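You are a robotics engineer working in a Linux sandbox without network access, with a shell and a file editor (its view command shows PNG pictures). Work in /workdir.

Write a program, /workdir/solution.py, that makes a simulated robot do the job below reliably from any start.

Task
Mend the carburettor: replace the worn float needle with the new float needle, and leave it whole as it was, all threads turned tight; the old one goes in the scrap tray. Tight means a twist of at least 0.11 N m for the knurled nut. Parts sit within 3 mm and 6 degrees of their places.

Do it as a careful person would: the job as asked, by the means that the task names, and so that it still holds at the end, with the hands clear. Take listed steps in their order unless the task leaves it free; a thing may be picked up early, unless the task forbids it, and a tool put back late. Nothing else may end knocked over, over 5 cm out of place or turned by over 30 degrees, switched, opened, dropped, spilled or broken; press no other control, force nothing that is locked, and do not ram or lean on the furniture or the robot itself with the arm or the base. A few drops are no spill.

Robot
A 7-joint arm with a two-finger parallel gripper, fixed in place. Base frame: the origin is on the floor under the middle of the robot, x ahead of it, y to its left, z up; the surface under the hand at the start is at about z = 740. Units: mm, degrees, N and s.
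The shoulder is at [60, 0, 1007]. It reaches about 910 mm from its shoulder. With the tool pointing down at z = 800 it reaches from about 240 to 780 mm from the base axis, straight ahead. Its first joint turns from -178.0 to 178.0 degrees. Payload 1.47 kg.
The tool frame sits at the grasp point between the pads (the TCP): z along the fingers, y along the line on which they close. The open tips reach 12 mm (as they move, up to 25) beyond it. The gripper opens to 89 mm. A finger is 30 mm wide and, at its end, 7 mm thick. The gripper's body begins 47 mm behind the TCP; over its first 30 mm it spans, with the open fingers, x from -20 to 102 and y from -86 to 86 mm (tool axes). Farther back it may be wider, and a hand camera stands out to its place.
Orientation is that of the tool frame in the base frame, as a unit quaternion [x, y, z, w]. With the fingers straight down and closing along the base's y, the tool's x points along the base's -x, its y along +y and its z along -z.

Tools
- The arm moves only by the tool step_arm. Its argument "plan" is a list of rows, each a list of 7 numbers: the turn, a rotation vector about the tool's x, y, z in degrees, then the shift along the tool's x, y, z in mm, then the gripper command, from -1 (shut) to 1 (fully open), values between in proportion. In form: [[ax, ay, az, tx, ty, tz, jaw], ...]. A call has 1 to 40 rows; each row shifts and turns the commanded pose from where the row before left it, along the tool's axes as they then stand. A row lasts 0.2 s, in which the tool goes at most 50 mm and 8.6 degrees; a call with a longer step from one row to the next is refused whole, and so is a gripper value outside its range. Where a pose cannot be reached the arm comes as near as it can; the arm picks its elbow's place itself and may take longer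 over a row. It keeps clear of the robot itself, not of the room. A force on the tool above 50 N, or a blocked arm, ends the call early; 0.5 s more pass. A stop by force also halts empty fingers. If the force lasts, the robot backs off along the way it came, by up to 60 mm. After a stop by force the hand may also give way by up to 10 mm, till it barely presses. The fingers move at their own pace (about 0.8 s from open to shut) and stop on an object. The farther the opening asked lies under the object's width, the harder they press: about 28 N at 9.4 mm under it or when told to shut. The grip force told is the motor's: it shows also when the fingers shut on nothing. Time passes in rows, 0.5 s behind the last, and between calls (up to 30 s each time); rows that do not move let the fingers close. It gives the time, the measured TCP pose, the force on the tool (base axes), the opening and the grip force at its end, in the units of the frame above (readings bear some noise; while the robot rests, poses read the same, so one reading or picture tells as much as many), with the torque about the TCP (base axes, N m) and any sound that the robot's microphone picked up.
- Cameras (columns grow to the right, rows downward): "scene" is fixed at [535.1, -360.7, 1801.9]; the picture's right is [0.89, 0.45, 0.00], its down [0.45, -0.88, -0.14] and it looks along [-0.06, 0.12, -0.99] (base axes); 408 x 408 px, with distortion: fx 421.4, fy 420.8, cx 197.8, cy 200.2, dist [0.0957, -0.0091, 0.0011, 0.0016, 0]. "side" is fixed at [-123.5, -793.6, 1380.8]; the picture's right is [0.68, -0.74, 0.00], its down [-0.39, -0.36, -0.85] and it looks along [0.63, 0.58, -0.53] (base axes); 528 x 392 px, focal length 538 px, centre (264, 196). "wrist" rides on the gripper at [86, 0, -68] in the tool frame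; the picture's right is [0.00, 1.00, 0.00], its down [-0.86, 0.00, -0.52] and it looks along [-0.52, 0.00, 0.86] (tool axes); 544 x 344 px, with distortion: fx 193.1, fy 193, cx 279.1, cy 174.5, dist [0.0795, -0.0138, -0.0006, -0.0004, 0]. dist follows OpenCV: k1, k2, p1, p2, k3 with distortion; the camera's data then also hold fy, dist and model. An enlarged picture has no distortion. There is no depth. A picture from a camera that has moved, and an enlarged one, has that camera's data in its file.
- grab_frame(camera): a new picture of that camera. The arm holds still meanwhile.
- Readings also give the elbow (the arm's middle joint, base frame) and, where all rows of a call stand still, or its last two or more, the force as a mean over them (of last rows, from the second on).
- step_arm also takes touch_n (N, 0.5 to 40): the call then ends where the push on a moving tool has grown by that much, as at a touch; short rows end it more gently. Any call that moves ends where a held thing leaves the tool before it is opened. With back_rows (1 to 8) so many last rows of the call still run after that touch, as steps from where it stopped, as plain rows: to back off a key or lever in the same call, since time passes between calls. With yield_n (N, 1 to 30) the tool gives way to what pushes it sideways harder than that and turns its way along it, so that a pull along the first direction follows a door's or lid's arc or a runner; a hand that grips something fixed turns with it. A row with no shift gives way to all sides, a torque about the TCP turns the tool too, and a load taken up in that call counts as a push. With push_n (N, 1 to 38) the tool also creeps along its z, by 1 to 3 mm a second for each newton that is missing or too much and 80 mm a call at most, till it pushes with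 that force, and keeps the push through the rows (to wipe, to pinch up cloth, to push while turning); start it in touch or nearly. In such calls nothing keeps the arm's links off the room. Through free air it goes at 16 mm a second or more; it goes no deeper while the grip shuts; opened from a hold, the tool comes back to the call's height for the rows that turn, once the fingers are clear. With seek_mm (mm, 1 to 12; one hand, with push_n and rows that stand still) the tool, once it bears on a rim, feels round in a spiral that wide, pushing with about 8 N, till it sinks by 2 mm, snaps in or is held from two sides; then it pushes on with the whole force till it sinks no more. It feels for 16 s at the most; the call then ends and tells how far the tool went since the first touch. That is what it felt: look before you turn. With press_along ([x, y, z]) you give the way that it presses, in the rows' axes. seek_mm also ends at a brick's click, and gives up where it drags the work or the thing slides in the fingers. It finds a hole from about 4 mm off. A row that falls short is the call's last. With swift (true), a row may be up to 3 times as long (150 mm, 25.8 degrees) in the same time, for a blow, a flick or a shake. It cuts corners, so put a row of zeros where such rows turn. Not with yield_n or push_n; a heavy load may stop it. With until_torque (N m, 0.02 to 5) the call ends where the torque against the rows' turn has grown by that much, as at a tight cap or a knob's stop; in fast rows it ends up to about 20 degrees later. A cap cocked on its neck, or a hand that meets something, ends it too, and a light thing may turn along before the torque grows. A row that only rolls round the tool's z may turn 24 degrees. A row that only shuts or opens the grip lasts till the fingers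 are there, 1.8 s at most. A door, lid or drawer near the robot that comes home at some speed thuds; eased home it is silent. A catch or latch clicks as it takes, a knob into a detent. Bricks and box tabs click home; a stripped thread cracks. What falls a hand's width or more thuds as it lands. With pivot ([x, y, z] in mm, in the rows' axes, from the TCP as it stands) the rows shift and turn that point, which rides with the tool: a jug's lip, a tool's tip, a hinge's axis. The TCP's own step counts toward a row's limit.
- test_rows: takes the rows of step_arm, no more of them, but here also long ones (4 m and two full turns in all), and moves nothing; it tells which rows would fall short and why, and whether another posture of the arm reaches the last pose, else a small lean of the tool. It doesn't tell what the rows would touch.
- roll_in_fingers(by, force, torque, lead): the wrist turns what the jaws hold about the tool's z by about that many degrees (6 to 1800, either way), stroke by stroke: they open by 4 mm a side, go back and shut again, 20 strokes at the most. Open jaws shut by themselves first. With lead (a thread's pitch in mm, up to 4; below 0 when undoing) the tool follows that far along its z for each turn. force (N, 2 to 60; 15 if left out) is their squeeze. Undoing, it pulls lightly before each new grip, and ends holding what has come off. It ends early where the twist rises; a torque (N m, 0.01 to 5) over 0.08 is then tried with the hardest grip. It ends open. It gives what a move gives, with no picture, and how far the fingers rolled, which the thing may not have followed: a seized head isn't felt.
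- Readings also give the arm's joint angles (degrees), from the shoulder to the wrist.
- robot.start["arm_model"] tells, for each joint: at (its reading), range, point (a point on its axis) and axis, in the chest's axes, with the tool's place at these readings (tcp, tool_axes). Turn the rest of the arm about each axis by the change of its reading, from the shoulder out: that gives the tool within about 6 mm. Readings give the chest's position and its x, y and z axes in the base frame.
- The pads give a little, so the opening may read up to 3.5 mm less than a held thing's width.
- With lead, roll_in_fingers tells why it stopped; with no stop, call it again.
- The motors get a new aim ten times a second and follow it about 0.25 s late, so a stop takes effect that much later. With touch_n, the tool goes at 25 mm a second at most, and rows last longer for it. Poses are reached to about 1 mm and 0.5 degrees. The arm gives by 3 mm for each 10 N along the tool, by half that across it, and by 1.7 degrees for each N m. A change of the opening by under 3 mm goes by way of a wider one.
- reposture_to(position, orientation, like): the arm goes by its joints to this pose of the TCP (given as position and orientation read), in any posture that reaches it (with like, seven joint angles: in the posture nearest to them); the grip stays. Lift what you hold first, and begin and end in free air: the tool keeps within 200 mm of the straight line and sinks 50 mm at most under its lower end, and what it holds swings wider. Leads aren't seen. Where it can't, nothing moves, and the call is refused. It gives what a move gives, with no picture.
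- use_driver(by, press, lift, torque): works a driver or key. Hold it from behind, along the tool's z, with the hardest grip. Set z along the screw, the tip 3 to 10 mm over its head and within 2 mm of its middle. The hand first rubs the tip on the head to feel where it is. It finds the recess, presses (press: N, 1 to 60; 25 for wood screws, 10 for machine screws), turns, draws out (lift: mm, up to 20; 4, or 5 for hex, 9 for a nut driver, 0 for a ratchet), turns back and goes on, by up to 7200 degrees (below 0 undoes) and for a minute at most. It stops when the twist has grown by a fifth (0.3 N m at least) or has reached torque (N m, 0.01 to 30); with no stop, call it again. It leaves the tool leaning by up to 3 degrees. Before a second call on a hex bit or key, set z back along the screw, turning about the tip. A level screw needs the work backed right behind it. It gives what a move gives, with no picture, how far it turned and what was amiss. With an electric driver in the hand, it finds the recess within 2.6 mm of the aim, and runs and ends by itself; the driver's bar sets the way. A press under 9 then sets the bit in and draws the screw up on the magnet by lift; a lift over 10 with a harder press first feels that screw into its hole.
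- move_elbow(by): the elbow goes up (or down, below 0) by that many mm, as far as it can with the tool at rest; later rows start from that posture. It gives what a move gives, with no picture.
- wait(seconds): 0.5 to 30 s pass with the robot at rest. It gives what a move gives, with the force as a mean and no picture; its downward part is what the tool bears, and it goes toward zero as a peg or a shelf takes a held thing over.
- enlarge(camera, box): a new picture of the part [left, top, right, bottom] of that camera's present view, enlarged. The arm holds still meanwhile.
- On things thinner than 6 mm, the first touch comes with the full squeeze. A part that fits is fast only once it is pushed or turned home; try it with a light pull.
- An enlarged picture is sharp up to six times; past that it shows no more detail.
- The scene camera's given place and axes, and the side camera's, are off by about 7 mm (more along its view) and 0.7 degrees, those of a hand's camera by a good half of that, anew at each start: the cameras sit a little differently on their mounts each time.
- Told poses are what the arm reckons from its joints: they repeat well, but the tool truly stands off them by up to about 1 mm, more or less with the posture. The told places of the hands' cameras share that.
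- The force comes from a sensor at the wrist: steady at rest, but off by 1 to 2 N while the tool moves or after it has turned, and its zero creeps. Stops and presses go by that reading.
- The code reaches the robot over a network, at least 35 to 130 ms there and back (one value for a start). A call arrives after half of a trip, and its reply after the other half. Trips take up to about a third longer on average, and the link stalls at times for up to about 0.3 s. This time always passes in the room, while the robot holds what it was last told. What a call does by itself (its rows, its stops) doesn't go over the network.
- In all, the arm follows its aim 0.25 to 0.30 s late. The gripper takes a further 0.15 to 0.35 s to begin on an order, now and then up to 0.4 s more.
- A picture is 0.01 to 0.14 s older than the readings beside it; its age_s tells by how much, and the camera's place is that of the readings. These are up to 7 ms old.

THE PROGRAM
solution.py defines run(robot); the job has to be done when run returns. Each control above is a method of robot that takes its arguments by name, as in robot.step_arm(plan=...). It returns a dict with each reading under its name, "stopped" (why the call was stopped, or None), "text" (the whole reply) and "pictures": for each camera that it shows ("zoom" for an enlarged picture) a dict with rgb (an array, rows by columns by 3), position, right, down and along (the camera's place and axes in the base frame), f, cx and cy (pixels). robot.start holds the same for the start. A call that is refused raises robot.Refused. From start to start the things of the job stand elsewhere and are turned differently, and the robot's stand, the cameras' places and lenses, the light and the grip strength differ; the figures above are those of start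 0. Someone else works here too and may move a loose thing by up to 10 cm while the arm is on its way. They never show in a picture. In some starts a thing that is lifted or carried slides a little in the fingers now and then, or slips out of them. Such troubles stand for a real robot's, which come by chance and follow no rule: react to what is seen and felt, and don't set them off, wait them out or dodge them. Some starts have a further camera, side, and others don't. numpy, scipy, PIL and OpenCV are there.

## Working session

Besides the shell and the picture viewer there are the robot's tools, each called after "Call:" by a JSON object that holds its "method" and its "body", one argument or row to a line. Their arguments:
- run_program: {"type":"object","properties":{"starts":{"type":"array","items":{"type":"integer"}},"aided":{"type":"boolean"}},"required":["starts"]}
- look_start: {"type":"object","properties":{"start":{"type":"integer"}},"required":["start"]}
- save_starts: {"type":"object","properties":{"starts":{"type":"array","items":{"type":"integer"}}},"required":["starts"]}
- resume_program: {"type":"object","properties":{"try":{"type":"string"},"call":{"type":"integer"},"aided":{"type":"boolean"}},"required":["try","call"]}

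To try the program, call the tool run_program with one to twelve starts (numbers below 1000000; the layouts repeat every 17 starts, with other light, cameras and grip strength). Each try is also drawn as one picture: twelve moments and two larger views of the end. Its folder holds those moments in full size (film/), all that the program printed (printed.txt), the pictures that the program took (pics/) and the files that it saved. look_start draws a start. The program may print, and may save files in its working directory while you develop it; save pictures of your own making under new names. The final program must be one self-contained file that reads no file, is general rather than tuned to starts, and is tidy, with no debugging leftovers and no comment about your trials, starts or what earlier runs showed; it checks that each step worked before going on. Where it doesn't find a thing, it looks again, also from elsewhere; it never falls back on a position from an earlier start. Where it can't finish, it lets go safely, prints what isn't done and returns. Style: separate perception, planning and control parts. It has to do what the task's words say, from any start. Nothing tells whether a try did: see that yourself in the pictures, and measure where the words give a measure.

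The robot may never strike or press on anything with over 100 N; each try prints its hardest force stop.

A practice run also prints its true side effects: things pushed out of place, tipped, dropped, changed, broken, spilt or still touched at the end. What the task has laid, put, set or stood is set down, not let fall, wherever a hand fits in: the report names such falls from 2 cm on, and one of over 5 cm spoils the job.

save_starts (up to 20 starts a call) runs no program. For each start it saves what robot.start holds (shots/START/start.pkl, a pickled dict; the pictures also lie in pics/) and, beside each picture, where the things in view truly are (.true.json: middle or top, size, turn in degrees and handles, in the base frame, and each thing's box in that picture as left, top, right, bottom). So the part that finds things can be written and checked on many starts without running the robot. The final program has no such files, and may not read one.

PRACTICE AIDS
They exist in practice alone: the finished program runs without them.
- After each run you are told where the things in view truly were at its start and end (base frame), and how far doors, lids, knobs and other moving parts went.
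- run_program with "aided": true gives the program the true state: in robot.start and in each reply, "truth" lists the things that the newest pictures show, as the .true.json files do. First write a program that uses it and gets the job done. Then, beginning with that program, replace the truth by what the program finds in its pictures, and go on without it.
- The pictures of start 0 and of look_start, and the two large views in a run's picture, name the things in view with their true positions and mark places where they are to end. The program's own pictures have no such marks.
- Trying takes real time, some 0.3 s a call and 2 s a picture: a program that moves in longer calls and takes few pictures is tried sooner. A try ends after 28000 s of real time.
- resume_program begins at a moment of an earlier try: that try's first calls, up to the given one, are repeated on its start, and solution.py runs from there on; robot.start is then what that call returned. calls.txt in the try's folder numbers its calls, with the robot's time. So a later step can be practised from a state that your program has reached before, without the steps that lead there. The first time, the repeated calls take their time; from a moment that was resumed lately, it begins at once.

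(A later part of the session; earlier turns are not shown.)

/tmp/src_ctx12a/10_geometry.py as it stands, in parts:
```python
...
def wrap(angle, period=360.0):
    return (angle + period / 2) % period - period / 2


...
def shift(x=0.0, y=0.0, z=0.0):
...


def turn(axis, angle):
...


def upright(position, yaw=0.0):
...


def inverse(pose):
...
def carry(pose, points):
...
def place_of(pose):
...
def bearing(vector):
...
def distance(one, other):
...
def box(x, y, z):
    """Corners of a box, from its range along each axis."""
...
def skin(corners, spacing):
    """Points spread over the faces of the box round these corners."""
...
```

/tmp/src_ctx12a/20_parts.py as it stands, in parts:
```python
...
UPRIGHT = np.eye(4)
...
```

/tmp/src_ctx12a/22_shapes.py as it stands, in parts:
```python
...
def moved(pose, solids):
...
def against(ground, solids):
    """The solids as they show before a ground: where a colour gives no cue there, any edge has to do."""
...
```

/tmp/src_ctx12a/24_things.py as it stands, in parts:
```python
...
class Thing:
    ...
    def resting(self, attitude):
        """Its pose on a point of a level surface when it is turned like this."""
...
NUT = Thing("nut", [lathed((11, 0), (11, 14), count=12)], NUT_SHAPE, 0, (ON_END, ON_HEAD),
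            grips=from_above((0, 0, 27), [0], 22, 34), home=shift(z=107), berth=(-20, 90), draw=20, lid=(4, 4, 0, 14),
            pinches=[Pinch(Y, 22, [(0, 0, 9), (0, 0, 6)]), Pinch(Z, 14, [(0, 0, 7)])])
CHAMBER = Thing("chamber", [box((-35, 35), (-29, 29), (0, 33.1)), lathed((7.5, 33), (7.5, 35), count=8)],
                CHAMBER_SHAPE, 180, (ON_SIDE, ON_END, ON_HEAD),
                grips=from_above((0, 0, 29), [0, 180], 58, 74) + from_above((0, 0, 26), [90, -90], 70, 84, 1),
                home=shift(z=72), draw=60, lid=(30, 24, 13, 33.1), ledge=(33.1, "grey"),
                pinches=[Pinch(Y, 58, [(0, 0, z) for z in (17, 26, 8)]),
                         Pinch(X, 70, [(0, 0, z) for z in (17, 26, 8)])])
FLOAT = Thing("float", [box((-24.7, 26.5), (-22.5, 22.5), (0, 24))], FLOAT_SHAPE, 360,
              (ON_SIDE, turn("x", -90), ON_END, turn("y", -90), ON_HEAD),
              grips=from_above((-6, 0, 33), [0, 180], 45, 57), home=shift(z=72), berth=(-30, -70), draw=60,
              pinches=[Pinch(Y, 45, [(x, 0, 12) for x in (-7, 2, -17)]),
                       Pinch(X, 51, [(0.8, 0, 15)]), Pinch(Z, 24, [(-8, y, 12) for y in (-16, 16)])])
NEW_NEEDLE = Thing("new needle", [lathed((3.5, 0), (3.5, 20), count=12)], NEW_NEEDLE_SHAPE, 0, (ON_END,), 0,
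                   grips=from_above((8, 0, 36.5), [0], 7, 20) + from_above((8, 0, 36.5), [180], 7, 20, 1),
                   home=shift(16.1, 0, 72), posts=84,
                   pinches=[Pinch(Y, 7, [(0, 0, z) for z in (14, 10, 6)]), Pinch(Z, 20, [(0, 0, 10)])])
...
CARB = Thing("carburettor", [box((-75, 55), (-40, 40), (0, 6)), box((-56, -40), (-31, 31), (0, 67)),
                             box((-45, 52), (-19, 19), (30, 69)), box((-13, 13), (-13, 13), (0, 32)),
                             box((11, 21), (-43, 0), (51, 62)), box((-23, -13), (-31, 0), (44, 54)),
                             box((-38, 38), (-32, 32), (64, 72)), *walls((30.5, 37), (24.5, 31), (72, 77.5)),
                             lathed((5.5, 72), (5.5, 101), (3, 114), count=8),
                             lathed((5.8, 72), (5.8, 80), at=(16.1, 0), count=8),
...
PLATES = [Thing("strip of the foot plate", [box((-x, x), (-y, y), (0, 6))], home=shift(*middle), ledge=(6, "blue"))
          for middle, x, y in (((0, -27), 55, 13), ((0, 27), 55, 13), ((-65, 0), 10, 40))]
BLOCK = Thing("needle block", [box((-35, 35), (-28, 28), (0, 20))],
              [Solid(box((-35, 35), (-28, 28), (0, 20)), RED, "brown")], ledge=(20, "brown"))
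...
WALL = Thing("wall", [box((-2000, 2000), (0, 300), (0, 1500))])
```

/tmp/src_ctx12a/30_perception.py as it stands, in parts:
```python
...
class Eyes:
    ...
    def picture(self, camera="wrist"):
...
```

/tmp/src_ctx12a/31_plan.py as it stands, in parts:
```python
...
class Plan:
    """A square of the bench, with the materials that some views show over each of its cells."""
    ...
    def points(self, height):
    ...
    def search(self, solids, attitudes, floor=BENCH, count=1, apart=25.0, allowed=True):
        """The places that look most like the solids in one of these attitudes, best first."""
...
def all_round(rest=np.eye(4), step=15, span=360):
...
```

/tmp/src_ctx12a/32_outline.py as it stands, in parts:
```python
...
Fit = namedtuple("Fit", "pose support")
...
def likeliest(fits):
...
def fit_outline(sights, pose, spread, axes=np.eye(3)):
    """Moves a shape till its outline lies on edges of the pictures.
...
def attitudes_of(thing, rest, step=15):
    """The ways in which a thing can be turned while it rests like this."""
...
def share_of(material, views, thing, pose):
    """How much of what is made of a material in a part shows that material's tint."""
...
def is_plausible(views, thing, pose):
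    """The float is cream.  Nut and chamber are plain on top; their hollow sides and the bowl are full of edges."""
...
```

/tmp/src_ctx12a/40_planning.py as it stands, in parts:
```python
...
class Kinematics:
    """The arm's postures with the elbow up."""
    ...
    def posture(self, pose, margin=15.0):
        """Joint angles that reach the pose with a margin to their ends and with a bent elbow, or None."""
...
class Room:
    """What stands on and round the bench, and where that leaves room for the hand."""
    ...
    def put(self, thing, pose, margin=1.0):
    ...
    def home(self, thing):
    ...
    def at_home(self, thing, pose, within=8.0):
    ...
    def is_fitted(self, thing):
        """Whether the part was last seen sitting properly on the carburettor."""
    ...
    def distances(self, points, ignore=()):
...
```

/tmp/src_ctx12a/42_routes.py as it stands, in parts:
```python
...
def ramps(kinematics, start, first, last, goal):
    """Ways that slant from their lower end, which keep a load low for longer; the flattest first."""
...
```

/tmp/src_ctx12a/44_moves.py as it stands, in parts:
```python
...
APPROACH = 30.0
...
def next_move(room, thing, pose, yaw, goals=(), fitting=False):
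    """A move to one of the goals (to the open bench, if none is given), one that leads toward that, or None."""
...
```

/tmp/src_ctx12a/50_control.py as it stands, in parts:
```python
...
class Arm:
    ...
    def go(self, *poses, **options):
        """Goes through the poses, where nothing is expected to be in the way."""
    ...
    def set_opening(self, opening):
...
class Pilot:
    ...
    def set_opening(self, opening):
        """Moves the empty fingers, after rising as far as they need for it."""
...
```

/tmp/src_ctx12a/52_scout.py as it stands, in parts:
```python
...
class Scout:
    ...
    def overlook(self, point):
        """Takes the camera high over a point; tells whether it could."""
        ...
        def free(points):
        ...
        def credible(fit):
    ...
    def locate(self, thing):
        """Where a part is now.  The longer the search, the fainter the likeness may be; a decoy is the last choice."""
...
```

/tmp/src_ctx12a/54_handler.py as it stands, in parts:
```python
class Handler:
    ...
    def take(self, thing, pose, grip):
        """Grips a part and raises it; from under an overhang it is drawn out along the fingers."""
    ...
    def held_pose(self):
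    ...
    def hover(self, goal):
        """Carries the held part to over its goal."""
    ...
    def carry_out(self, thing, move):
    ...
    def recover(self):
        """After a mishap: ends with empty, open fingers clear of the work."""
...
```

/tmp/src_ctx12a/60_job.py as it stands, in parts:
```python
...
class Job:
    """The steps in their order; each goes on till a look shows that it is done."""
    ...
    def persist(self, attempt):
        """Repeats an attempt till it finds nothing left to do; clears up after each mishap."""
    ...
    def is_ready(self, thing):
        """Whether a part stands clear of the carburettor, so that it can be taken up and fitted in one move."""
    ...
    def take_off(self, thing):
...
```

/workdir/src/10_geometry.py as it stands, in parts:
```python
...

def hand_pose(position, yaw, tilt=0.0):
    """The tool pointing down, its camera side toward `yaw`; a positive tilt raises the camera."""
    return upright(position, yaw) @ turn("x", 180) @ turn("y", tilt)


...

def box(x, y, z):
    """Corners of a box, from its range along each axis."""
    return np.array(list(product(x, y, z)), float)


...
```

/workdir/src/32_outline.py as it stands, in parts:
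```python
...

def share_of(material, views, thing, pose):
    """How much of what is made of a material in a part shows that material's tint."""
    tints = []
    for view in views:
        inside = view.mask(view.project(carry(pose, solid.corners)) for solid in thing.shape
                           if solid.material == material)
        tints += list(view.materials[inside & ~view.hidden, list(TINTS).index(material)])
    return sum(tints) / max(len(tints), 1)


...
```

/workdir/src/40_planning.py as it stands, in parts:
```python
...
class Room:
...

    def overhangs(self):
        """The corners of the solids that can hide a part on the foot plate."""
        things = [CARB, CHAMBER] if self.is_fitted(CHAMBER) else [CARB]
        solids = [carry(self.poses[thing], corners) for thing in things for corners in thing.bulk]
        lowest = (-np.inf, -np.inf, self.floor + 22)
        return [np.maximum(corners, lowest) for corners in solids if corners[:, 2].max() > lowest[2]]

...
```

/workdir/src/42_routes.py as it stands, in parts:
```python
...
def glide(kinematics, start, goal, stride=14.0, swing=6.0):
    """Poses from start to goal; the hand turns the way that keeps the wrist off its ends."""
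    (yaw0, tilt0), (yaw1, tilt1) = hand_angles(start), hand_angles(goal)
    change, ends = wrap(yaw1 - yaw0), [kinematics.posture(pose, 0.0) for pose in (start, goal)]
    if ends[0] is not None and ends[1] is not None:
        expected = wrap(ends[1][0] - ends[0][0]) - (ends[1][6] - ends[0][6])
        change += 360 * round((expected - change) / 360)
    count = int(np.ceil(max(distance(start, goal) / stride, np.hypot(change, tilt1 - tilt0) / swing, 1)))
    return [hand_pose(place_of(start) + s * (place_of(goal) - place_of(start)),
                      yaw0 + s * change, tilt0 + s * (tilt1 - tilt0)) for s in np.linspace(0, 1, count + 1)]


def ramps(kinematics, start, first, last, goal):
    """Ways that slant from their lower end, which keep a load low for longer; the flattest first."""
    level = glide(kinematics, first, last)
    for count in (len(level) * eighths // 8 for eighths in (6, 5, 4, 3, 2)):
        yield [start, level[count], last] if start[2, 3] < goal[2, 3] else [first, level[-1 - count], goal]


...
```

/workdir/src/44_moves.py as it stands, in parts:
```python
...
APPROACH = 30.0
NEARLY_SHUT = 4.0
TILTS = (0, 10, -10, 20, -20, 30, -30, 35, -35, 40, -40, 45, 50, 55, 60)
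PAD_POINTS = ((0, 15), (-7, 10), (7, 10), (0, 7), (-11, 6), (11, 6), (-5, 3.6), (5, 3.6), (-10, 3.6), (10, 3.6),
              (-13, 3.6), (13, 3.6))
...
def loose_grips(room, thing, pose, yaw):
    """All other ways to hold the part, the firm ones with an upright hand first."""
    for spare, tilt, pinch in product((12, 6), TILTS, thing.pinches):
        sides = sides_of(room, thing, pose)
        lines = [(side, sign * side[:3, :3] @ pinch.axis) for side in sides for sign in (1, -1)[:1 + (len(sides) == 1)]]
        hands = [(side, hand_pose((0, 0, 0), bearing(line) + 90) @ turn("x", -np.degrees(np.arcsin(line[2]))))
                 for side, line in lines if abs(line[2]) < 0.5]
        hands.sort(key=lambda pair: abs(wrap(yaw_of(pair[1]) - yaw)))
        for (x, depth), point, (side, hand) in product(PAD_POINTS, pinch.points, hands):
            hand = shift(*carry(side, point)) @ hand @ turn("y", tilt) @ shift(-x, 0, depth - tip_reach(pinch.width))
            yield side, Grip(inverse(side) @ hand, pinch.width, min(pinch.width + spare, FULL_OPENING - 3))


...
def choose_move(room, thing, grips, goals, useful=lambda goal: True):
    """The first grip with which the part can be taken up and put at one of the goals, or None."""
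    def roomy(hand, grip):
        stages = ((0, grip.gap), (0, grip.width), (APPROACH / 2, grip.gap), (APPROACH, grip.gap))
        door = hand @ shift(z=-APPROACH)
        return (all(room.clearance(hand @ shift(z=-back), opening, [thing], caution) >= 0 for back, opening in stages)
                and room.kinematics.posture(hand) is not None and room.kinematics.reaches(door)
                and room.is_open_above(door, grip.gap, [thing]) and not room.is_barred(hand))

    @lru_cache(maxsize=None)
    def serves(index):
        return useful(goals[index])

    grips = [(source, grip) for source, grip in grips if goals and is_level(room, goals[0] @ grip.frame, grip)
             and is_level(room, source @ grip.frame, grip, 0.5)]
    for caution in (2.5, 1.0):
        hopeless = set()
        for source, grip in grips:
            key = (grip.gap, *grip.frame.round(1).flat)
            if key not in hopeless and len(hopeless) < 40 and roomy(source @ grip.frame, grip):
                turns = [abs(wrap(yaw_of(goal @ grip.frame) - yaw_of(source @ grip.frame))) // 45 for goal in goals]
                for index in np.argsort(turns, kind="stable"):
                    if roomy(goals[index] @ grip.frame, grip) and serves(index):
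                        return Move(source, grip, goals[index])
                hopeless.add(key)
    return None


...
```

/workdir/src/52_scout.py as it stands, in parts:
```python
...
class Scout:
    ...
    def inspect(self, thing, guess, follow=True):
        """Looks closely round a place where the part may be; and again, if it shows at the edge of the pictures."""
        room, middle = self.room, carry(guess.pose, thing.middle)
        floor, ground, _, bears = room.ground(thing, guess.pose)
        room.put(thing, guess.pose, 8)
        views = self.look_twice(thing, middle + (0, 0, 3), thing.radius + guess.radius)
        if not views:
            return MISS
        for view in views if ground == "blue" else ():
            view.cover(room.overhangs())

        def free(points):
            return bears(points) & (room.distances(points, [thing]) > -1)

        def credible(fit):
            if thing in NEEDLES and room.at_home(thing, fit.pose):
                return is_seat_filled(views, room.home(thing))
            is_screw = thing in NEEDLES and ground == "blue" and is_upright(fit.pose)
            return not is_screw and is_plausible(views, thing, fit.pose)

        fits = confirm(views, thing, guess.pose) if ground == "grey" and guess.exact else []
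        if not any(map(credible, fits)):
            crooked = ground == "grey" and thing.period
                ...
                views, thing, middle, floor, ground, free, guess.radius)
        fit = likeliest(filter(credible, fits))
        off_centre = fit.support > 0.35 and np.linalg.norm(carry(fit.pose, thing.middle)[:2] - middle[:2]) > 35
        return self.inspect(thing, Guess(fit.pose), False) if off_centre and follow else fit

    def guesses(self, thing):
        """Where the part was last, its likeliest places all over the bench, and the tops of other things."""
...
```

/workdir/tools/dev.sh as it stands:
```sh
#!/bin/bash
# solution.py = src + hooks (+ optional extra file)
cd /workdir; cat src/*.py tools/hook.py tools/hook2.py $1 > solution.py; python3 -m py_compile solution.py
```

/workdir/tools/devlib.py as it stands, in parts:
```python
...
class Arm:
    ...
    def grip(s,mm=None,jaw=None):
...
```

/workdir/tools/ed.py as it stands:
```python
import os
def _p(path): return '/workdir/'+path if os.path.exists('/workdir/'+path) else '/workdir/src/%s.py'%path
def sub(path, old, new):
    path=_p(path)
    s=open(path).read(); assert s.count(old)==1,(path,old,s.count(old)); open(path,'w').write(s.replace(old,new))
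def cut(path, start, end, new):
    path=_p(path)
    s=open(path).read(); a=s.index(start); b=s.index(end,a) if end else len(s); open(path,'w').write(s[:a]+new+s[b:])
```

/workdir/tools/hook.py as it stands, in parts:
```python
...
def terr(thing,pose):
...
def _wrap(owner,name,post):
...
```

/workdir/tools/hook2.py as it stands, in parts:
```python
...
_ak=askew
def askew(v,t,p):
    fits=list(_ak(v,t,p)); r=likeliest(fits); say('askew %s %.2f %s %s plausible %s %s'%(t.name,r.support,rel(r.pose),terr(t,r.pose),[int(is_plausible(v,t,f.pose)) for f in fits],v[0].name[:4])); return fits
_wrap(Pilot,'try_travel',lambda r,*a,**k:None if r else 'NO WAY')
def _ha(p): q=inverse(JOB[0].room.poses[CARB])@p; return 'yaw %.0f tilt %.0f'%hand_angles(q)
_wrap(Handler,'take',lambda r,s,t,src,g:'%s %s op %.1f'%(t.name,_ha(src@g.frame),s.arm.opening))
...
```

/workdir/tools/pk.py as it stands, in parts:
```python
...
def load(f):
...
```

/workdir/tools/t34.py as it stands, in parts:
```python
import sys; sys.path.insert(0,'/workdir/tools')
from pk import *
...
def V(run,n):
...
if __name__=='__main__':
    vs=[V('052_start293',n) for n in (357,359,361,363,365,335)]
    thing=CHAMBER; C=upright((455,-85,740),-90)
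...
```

```bash
cd /workdir && cat > /tmp/e.py <<'E'
import sys; sys.path.insert(0,'/workdir/tools')
from ed import *
cut('10_geometry','def hand_pose(','def box(',
'''def hand_pose(position, yaw, tilt=0.0, roll=0.0):
    """The tool pointing down, its camera side toward `yaw`.  Tilt raises the camera, roll raises one finger."""
    return upright(position, yaw) @ turn("x", 180 + roll) @ turn("y", tilt)


def hand_angles(pose):
    """The hand's yaw, tilt and roll."""
    tilt, roll = np.degrees([np.arctan2(pose[2, 0], -pose[2, 2]), -np.arcsin(pose[2, 1])])
    return np.array([wrap(bearing(pose[:3, 1]) + 90), tilt, roll])


''')
cut('42_routes','    (yaw0, tilt0), (yaw1','def ramps(',
'''    angles = hand_angles(start)
    change, ends = wrap(hand_angles(goal) - angles), [kinematics.posture(pose, 0.0) for pose in (start, goal)]
    if ends[0] is not None and ends[1] is not None:
        expected = wrap(ends[1][0] - ends[0][0]) - (ends[1][6] - ends[0][6])
        change[0] += 360 * round((expected - change[0]) / 360)
    count = int(np.ceil(max(distance(start, goal) / stride, np.linalg.norm(change) / swing, 1)))
    return [hand_pose(place_of(start) + share * (place_of(goal) - place_of(start)), *angles + share * change)
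            for share in np.linspace(0, 1, count + 1)]


''')
sub('44_moves','''        hands = [(side, hand_pose((0, 0, 0), bearing(line) + 90) @ turn("x", -np.degrees(np.arcsin(line[2]))))
                 for side, line in lines if abs(line[2]) < 0.5]''','''        hands = [(side, hand_pose((0, 0, 0), bearing(line) + 90, 0, -np.degrees(np.arcsin(line[2]))))
                 for side, line in lines if abs(line[2]) < STEEPEST]''')
sub('44_moves','grip, 0.5)]','grip, STEEPEST)]')
sub('44_moves','NEARLY_SHUT = 4.0\n','NEARLY_SHUT = 4.0\nSTEEPEST = 0.72     # sine of the slope along which the fingers may close on a part\n')
cut('32_outline','def askew(','def share_of(',
'''def free_fits(views, thing, ground, starts):
    """The three likeliest poses that come of these rough ones, when the part may be turned in any way."""
    middle = shift(*thing.middle)
    sights = [(view, moved(inverse(middle), against(ground, thing.shape))) for view in views]
    fits = [fit_outline(sights, start @ middle, (10, 10, 7, 12, 12, 12)) for start in starts]
    for rough in sorted(fits, key=lambda fit: -fit.support)[:3]:
        fit = fit_outline(sights, rough.pose, (3, 3, 3, 5, 5, 3))
        yield Fit(fit.pose @ inverse(middle), fit.support + 0.08 * (ground == "grey"))


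def askew(views, thing, pose):
    """The likeliest poses of a big part that lies crookedly on the carburettor, or hangs slantwise on its stud."""
    middle = shift(*thing.middle)
    starts = [shift(z=6) @ attitude for attitude in attitudes_of(thing, UPRIGHT)]
    for heading, (out, rise, lean), yaw in product(range(0, 360, 45), ((9, 10, 17), (24, 2, 33)), (-24, 0, 24)):
        starts.append(turn("z", heading) @ shift(out, 0, rise) @ turn("y", lean) @ turn("z", yaw - heading))
    return free_fits(views, thing, "grey", [pose @ middle @ start @ inverse(middle) for start in starts])


def propped(views, thing, near, floor, free, radius):
    """The likeliest poses of a big part that stands on an edge or a corner close to a point."""
    plan = Plan(views, near, radius + 2 * thing.radius, thing.radius / 14)
    allowed = free(plan.points(floor + thing.radius / 2))
    leans = [thing.resting(turn("y", lean) @ spin) for spin in all_round(UPRIGHT, 45, thing.period)
             for lean in (30, 60, 120, 150)]
    matches = [plan.search(thing.shape, all_round(lean, 20), floor, allowed=allowed)[0] for lean in leans]
    return free_fits(views, thing, "bench", [match.pose for match in matches if match.score > 0.2])


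''')
sub('40_planning','''    def overhangs(self):''','''    def props(self, thing, pose):
        """Whether a part can stand slantwise like this: it touches something, and has not sunk into it."""
        touches = self.distances(carry(pose, skin(thing.corners, 8)), [thing]).min() < 4
        return (touches and self.distances(carry(pose, thing.middle), [thing]) > 0
                and carry(pose, thing.corners)[:, 2].min() > self.floor - 7)

    def overhangs(self):''')
sub('52_scout','''        fit = likeliest(filter(credible, fits))
''','''        fit = likeliest(filter(credible, fits))
        if thing.period and ground != "grey" and fit.support < 0.55:
            leaning = propped(views, thing, middle, room.floor, free, guess.radius)
            fit = likeliest([fit, *(other for other in leaning if room.props(thing, other.pose) and credible(other))])
''')
sub('tools/hook2.py',"'yaw %.0f tilt %.0f'%hand_angles(q)","'yaw %.0f tilt %.0f roll %.0f'%tuple(hand_angles(q))")
sub('tools/hook2.py',"_wrap(Pilot,'try_travel'","""_pr=propped
def propped(v,t,*a):
    fits=list(_pr(v,t,*a)); tr=TRUTH.get(_TN.get(t.name),{})
    say('propped %s true tilt %s %s: '%(t.name,tr.get('tilt'),v[0].name[:4])+' | '.join('%.2f %s %s props %d plausible %d'%(r.support,rel(r.pose),terr(t,r.pose),JOB[0].room.props(t,r.pose),is_plausible(v,t,r.pose)) for r in fits)); return fits
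_wrap(Pilot,'try_travel'""")
E
python3 /tmp/e.py
cat > tools/edge.py <<'E'

# ---- dev experiment: let go of chamber and float beside the carburettor, to practise the recovery
import random as _rnd
def _drop(job,thing,R):
    h,arm,room=job.handler,job.arm,job.room
    def attempt():
        job.scout.locate(thing)
        if not job.is_ready(thing) and not room.is_fitted(thing): return job.move(thing)
        th,move=job.plan(thing,[room.home(thing)],True) if not room.is_fitted(thing) else job.plan(thing)
        if th is not thing or not room.is_fitted(thing) and not room.at_home(thing,move.goal): return h.carry_out(th,move)
        h.take(thing,move.source,move.grip)
        xy=(R.uniform(-88,-55),R.uniform(-35,15)) if thing is CHAMBER else (R.uniform(-50,10),R.uniform(-55,-35))
        goal=room.poses[CARB]@shift(*xy,R.uniform(112,135)-APPROACH)@turn('z',R.uniform(-20,20))
        h.hover(goal)
        say('DROP %s %s'%(thing.name,rel(h.held_pose())))
        arm.set_opening(move.grip.width+8); arm.go(shift(z=15)@arm.aim); arm.set_opening(move.grip.width-12)
        h.recover(); return True
    job.persist(attempt)
    p=arm.aim; job.scout.overlook(place_of(room.poses[CARB])); job.eyes.picture(); t=TRUTH.get(_TN[thing.name])
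    say('LANDED',thing.name,(carry(inverse(room.poses[CARB]),t['centre']),t.get('tilt')) if t and t['at']>=SPY[0].n-1 else 'unseen')
def _steps(job):
    R=_rnd.Random(int(job.arm.robot.start['pictures']['wrist']['rgb'].sum())+SEED)
    return [('survey',job.scout.survey),('needle',lambda:job.scout.locate(NEW_NEEDLE)),('nut',lambda:job.take_off(NUT))]+[('c',lambda:_drop(job,CHAMBER,R))]*7+[('fit',lambda:job.fit(CHAMBER)),('off',lambda:job.take_off(CHAMBER))]+[('f',lambda:_drop(job,FLOAT,R))]*4+[('fit',lambda:job.fit(FLOAT))]
Job.steps=_steps
SEED=0
E
cat > tools/t35.py <<'E'
from t34 import *
ST=pickle.load(open('/workdir/shots/4/start.pkl','rb'))
room=Room(Kinematics(ST)); C=upright((455,-85,740),-90); room.bench=C@shift(y=19); room.half_width=218
room.put(WALL,C@shift(y=237),4); room.put(CARB,C)
for t in (*PLATES,FLOAT): room.put(t,room.home(t))
room.put(BLOCK,C@shift(-170,50),3)
views=[V('052_start293',n) for n in (357,359)]; thing=CHAMBER
t0=time.time()
fits=list(propped(views,thing,carry(C,(-65,0,23)),740,lambda p:room.distances(p,[thing])>-1,45))
print(time.time()-t0)
for f in fits: print(f.support,carry(f.pose,thing.middle),f.pose[2,:3],room.props(thing,f.pose),is_plausible(views,thing,f.pose))
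p=fits[0].pose; room.put(thing,p); t0=time.time()
m=next_move(room,thing,p,0,[room.home(thing)],True); print(time.time()-t0,type(m))
I=inverse(C); print(hand_angles(I@m.source@m.grip.frame),m.grip.width,m.grip.gap,place_of(m.grip.frame),I@m.goal,hand_angles(I@m.goal@m.grip.frame))
E
OMP_NUM_THREADS=1 python3 tools/t35.py
```

```text
3.089181900024414
0.5574481338333723 [436.68 -12.57 787.03] [-0.69  0.52 -0.51] True True
0.5553181439696285 [435.91 -11.01 787.79] [0.69 0.52 0.51] True True
0.33458499531261343 [426.38 -14.6  771.81] [0.11 0.72 0.69] True True
1.6185288429260254 <class 'pk.Move'>
[ 69.94  -0.   -43.39] 70 82 [ 0.    1.07 -2.93] [[  -0.5    -0.      0.87 -180.16]
 [   0.87   -0.      0.5   -83.75]
 [   0.      1.      0.     29.  ]
 [   0.      0.      0.      1.  ]] [30.  44.8  0. ]
```

```bash
cd /workdir && tools/dev.sh tools/edge.py
```

```text
(no output)
```

Call:
{"method": "run_program", "body": {
  "starts": [293,3,5,6,7,8,9,11],
  "aided": true
}}

```text
start 293: the program ran to its end; ended at 1789 s after 957 calls; force stops 0; side effects: none; picture: runs/053_start293/film.png
truly, at the start (base frame, mm): new float needle middle [414.0, -184.0, 743.0], turned -89.0 degrees; float chamber middle [455.0, -85.0, 829.0], turned -90.0 degrees; knurled nut middle [455.0, -85.0, 854.0], turned -90.0 degrees; carb scrap top [425.0, -285.0, 744.0], turned -90.0 degrees; needle block middle [505.0, 85.0, 750.0], turned -90.0 degrees
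truly, at the end (base frame, mm): new float needle middle [414.0, -184.0, 743.0], turned -89.0 degrees; twin float middle [113.0, -129.0, 72.0], turned 105.0 degrees; float chamber middle [379.0, 81.0, 757.0], turned -120.0 degrees; knurled nut middle [560.0, -69.0, 747.0], turned -107.0 degrees; worn float needle middle [455.0, -101.0, 822.0], turned -90.0 degrees; carb scrap top [425.0, -285.0, 744.0], turned -90.0 degrees; scrap tray middle [425.0, -285.0, 752.0], turned -90.0 degrees
Trying again: the fingers met something on their way to the chamber.
Trying again: the chamber has slipped.
[725 t1321] step_arm STOPPED: stopped in row 1: the held thing left the tool; the commanded pose is now the measured one
Stopped: the float is nowhere to be seen. Not done: f; f; fit.
[957 t1789] END cpu 311 j3max 114 j7max 160

start 3: the program ran to its end; ended at 1693 s after 880 calls; force stops 0; side effects: carb float on the floor; carb bowl was dropped, not set down; picture: runs/053_start3/film.png
truly, at the start (base frame, mm): new float needle middle [472.0, 432.0, 750.0], turned -162.0 degrees; float chamber middle [523.0, 191.0, 829.0], turned -45.0 degrees; knurled nut middle [523.0, 191.0, 854.0], turned -45.0 degrees; carb scrap top [578.0, 289.0, 744.0], turned 62.0 degrees; needle block middle [438.0, 346.0, 750.0], turned -45.0 degrees; scrap tray middle [578.0, 289.0, 752.0], turned 62.0 degrees
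truly, at the end (base frame, mm): new float needle middle [472.0, 432.0, 750.0], turned -162.0 degrees; float chamber middle [364.0, 265.0, 757.0], turned -180.0 degrees; knurled nut middle [651.0, 211.0, 747.0], turned 142.0 degrees; worn float needle middle [535.0, 180.0, 822.0], turned -45.0 degrees; carb scrap top [578.0, 289.0, 744.0], turned 62.0 degrees; scrap tray middle [578.0, 289.0, 752.0], turned 62.0 degrees; carburettor leaflet middle [804.0, -32.0, 873.0], turned -62.0 degrees; needle block middle [439.0, 347.0, 750.0], turned -44.0 degrees
[587 t1127] step_arm STOPPED: stopped in row 9: the held thing left the tool; the commanded pose is now the measured one
Trying again: the arm stopped: stopped in row 9: the held thing left the tool; the commanded pose is now the measured one.
Stopped: the float is nowhere to be seen. Not done: f; f; f; fit.
[880 t1693] END cpu 260 j3max 51 j7max 167

start 5: the program ran to its end; ended at 1658 s after 889 calls; force stops 0; side effects: carb float on the floor; picture: runs/053_start5/film.png
truly, at the start (base frame, mm): new float needle middle [540.0, -18.0, 750.0], turned -8.0 degrees; float chamber middle [405.0, -185.0, 829.0], turned -90.0 degrees; knurled nut middle [405.0, -185.0, 854.0], turned -90.0 degrees; carb scrap top [375.0, -385.0, 744.0], turned -90.0 degrees; scrap tray middle [375.0, -385.0, 752.0], turned -90.0 degrees; carburettor leaflet middle [541.0, -518.0, 873.0], turned -90.0 degrees
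truly, at the end (base frame, mm): new float needle middle [540.0, -18.0, 750.0], turned -8.0 degrees; float chamber middle [539.0, 190.0, 757.0], turned 60.0 degrees; knurled nut middle [510.0, -154.0, 747.0], turned -119.0 degrees; worn float needle middle [405.0, -201.0, 822.0], turned -90.0 degrees; carb scrap top [375.0, -385.0, 744.0], turned -90.0 degrees; scrap tray middle [375.0, -385.0, 752.0], turned -90.0 degrees
Trying again: something is in the way of the chamber.
[372 t673] step_arm STOPPED: stopped in row 10: the held thing left the tool; the commanded pose is now the measured one
Trying again: the arm stopped: stopped in row 10: the held thing left the tool; the commanded pose is now the measured one.
Stopped: the float is nowhere to be seen. Not done: f; f; f; fit.
[889 t1658] END cpu 279 j3max 117 j7max 168

start 6: the program ran to its end; ended at 1630 s after 812 calls; force stops 0; side effects: carb float on the floor; picture: runs/053_start6/film.png
truly, at the start (base frame, mm): float chamber middle [488.0, 297.0, 829.0], turned -45.0 degrees; knurled nut middle [488.0, 297.0, 854.0], turned -45.0 degrees; carb scrap top [608.0, 134.0, 744.0], turned -45.0 degrees; needle block middle [403.0, 453.0, 750.0], turned -45.0 degrees
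truly, at the end (base frame, mm): float chamber middle [318.0, 360.0, 757.0], turned -180.0 degrees; knurled nut middle [552.0, 381.0, 747.0], turned -79.0 degrees; worn float needle middle [499.0, 286.0, 822.0], turned -45.0 degrees; carb scrap top [608.0, 134.0, 744.0], turned -45.0 degrees; needle block middle [403.0, 448.0, 750.0], turned -43.0 degrees; scrap tray middle [608.0, 134.0, 752.0], turned -45.0 degrees; carburettor leaflet middle [822.0, 152.0, 873.0], turned -45.0 degrees
[444 t842] step_arm STOPPED: stopped in row 2: the held thing left the tool; the commanded pose is now the measured one
Trying again: the arm stopped: stopped in row 2: the held thing left the tool; the commanded pose is now the measured one.
[471 t905] step_arm STOPPED: stopped in row 12: the held thing left the tool; the commanded pose is now the measured one
Trying again: the arm stopped: stopped in row 12: the held thing left the tool; the commanded pose is now the measured one.
Stopped: the float is nowhere to be seen. Not done: f; f; fit.
[812 t1630] END cpu 262 j3max 49 j7max 159

start 7: the program ran to its end; ended at 1039 s after 555 calls; force stops 0; side effects: carb bowl on the floor; picture: runs/053_start7/film.png
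truly, at the start (base frame, mm): float chamber middle [453.0, 262.0, 829.0], turned -45.0 degrees; knurled nut middle [453.0, 262.0, 854.0], turned -45.0 degrees; carb scrap top [516.0, 362.0, 744.0], turned -138.0 degrees
truly, at the end (base frame, mm): float chamber middle [397.0, 275.0, 29.0], turned -143.0 degrees; knurled nut middle [324.0, 493.0, 747.0], turned 16.0 degrees; carb scrap top [516.0, 362.0, 744.0], turned -138.0 degrees; carburettor leaflet middle [729.0, 145.0, 873.0], turned -46.0 degrees; scrap tray middle [516.0, 362.0, 752.0], turned -138.0 degrees
Stopped: the chamber is nowhere to be seen. Not done: c; c; fit; off; f; f; f; f; fit.
[555 t1039] END cpu 125 j3max 46 j7max 167

start 8: the program ran to its end; ended at 1578 s after 825 calls; force stops 0; side effects: none; picture: runs/053_start8/film.png
truly, at the start (base frame, mm): float chamber middle [488.0, 297.0, 829.0], turned -45.0 degrees; knurled nut middle [488.0, 297.0, 854.0], turned -45.0 degrees; carb scrap top [552.0, 380.0, 744.0], turned -148.0 degrees; needle block middle [403.0, 453.0, 750.0], turned -45.0 degrees; scrap tray middle [552.0, 380.0, 752.0], turned -148.0 degrees; carburettor leaflet middle [710.0, 112.0, 873.0], turned -63.0 degrees
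truly, at the end (base frame, mm): new float needle middle [411.0, 301.0, 744.0], turned 54.0 degrees; twin float middle [489.0, 296.0, 824.0], turned -45.0 degrees; float chamber middle [254.0, 445.0, 757.0], turned -180.0 degrees; knurled nut middle [353.0, 374.0, 747.0], turned 19.0 degrees; carb scrap top [552.0, 380.0, 744.0], turned -148.0 degrees; scrap tray middle [552.0, 380.0, 752.0], turned -148.0 degrees; needle block middle [405.0, 464.0, 750.0], turned -43.0 degrees; carburettor leaflet middle [710.0, 112.0, 873.0], turned -63.0 degrees
Trying again: the fingers met something on their way to the chamber.
Trying again: the fingers met something on their way to the float.
Trying again: the fingers met something on their way to the float.
[825 t1578] END cpu 232 j3max 62 j7max 161

start 9: the program ran to its end; ended at 826 s after 426 calls; force stops 0; side effects: carb bowl on the floor; picture: runs/053_start9/film.png
truly, at the start (base frame, mm): float chamber middle [405.0, -235.0, 829.0], turned -90.0 degrees; knurled nut middle [405.0, -235.0, 854.0], turned -90.0 degrees; carb scrap top [375.0, -435.0, 744.0], turned -90.0 degrees; needle block middle [455.0, -65.0, 750.0], turned -90.0 degrees
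truly, at the end (base frame, mm): twin float middle [405.0, -236.0, 824.0], turned -90.0 degrees; float chamber middle [-63.0, -345.0, 17.0], turned -81.0 degrees; knurled nut middle [511.0, -205.0, 747.0], turned 62.0 degrees; worn float needle middle [405.0, -251.0, 822.0], turned -90.0 degrees; carb scrap top [375.0, -435.0, 744.0], turned -90.0 degrees; scrap tray middle [375.0, -435.0, 752.0], turned -90.0 degrees; needle block middle [462.0, -65.0, 750.0], turned -100.0 degrees; carburettor leaflet middle [549.0, -580.0, 873.0], turned -90.0 degrees
[160 t310] step_arm STOPPED: stopped in row 7: the held thing left the tool; the commanded pose is now the measured one
Trying again: the arm stopped: stopped in row 7: the held thing left the tool; the commanded pose is now the measured one.
Stopped: the chamber is nowhere to be seen. Not done: c; c; c; c; fit; off; f; f; f; f; fit.
[426 t826] END cpu 106 j3max 132 j7max 150

start 11: the program ran to its end; ended at 1409 s after 745 calls; force stops 0; side effects: carb bowl on the floor; picture: runs/053_start11/film.png
truly, at the start (base frame, mm): float chamber middle [455.0, -235.0, 829.0], turned -90.0 degrees; knurled nut middle [455.0, -235.0, 854.0], turned -90.0 degrees; carb scrap top [425.0, -435.0, 744.0], turned -90.0 degrees; needle block middle [505.0, -65.0, 750.0], turned -90.0 degrees; scrap tray middle [425.0, -435.0, 752.0], turned -90.0 degrees
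truly, at the end (base frame, mm): new float needle middle [289.0, -124.0, 744.0], turned -151.0 degrees; twin float middle [456.0, -236.0, 824.0], turned -90.0 degrees; float chamber middle [364.0, -655.0, 17.0], turned 130.0 degrees; knurled nut middle [560.0, -203.0, 747.0], turned -119.0 degrees; worn float needle middle [455.0, -251.0, 822.0], turned -90.0 degrees; carb scrap top [425.0, -435.0, 744.0], turned -90.0 degrees; scrap tray middle [425.0, -435.0, 752.0], turned -90.0 degrees; needle block middle [513.0, -56.0, 750.0], turned -88.0 degrees; carburettor leaflet middle [594.0, -567.0, 873.0], turned -89.0 degrees
Stopped: the chamber is nowhere to be seen. Not done: c; fit; off; f; f; f; f; fit.
[745 t1409] END cpu 191 j3max 132 j7max 169
```

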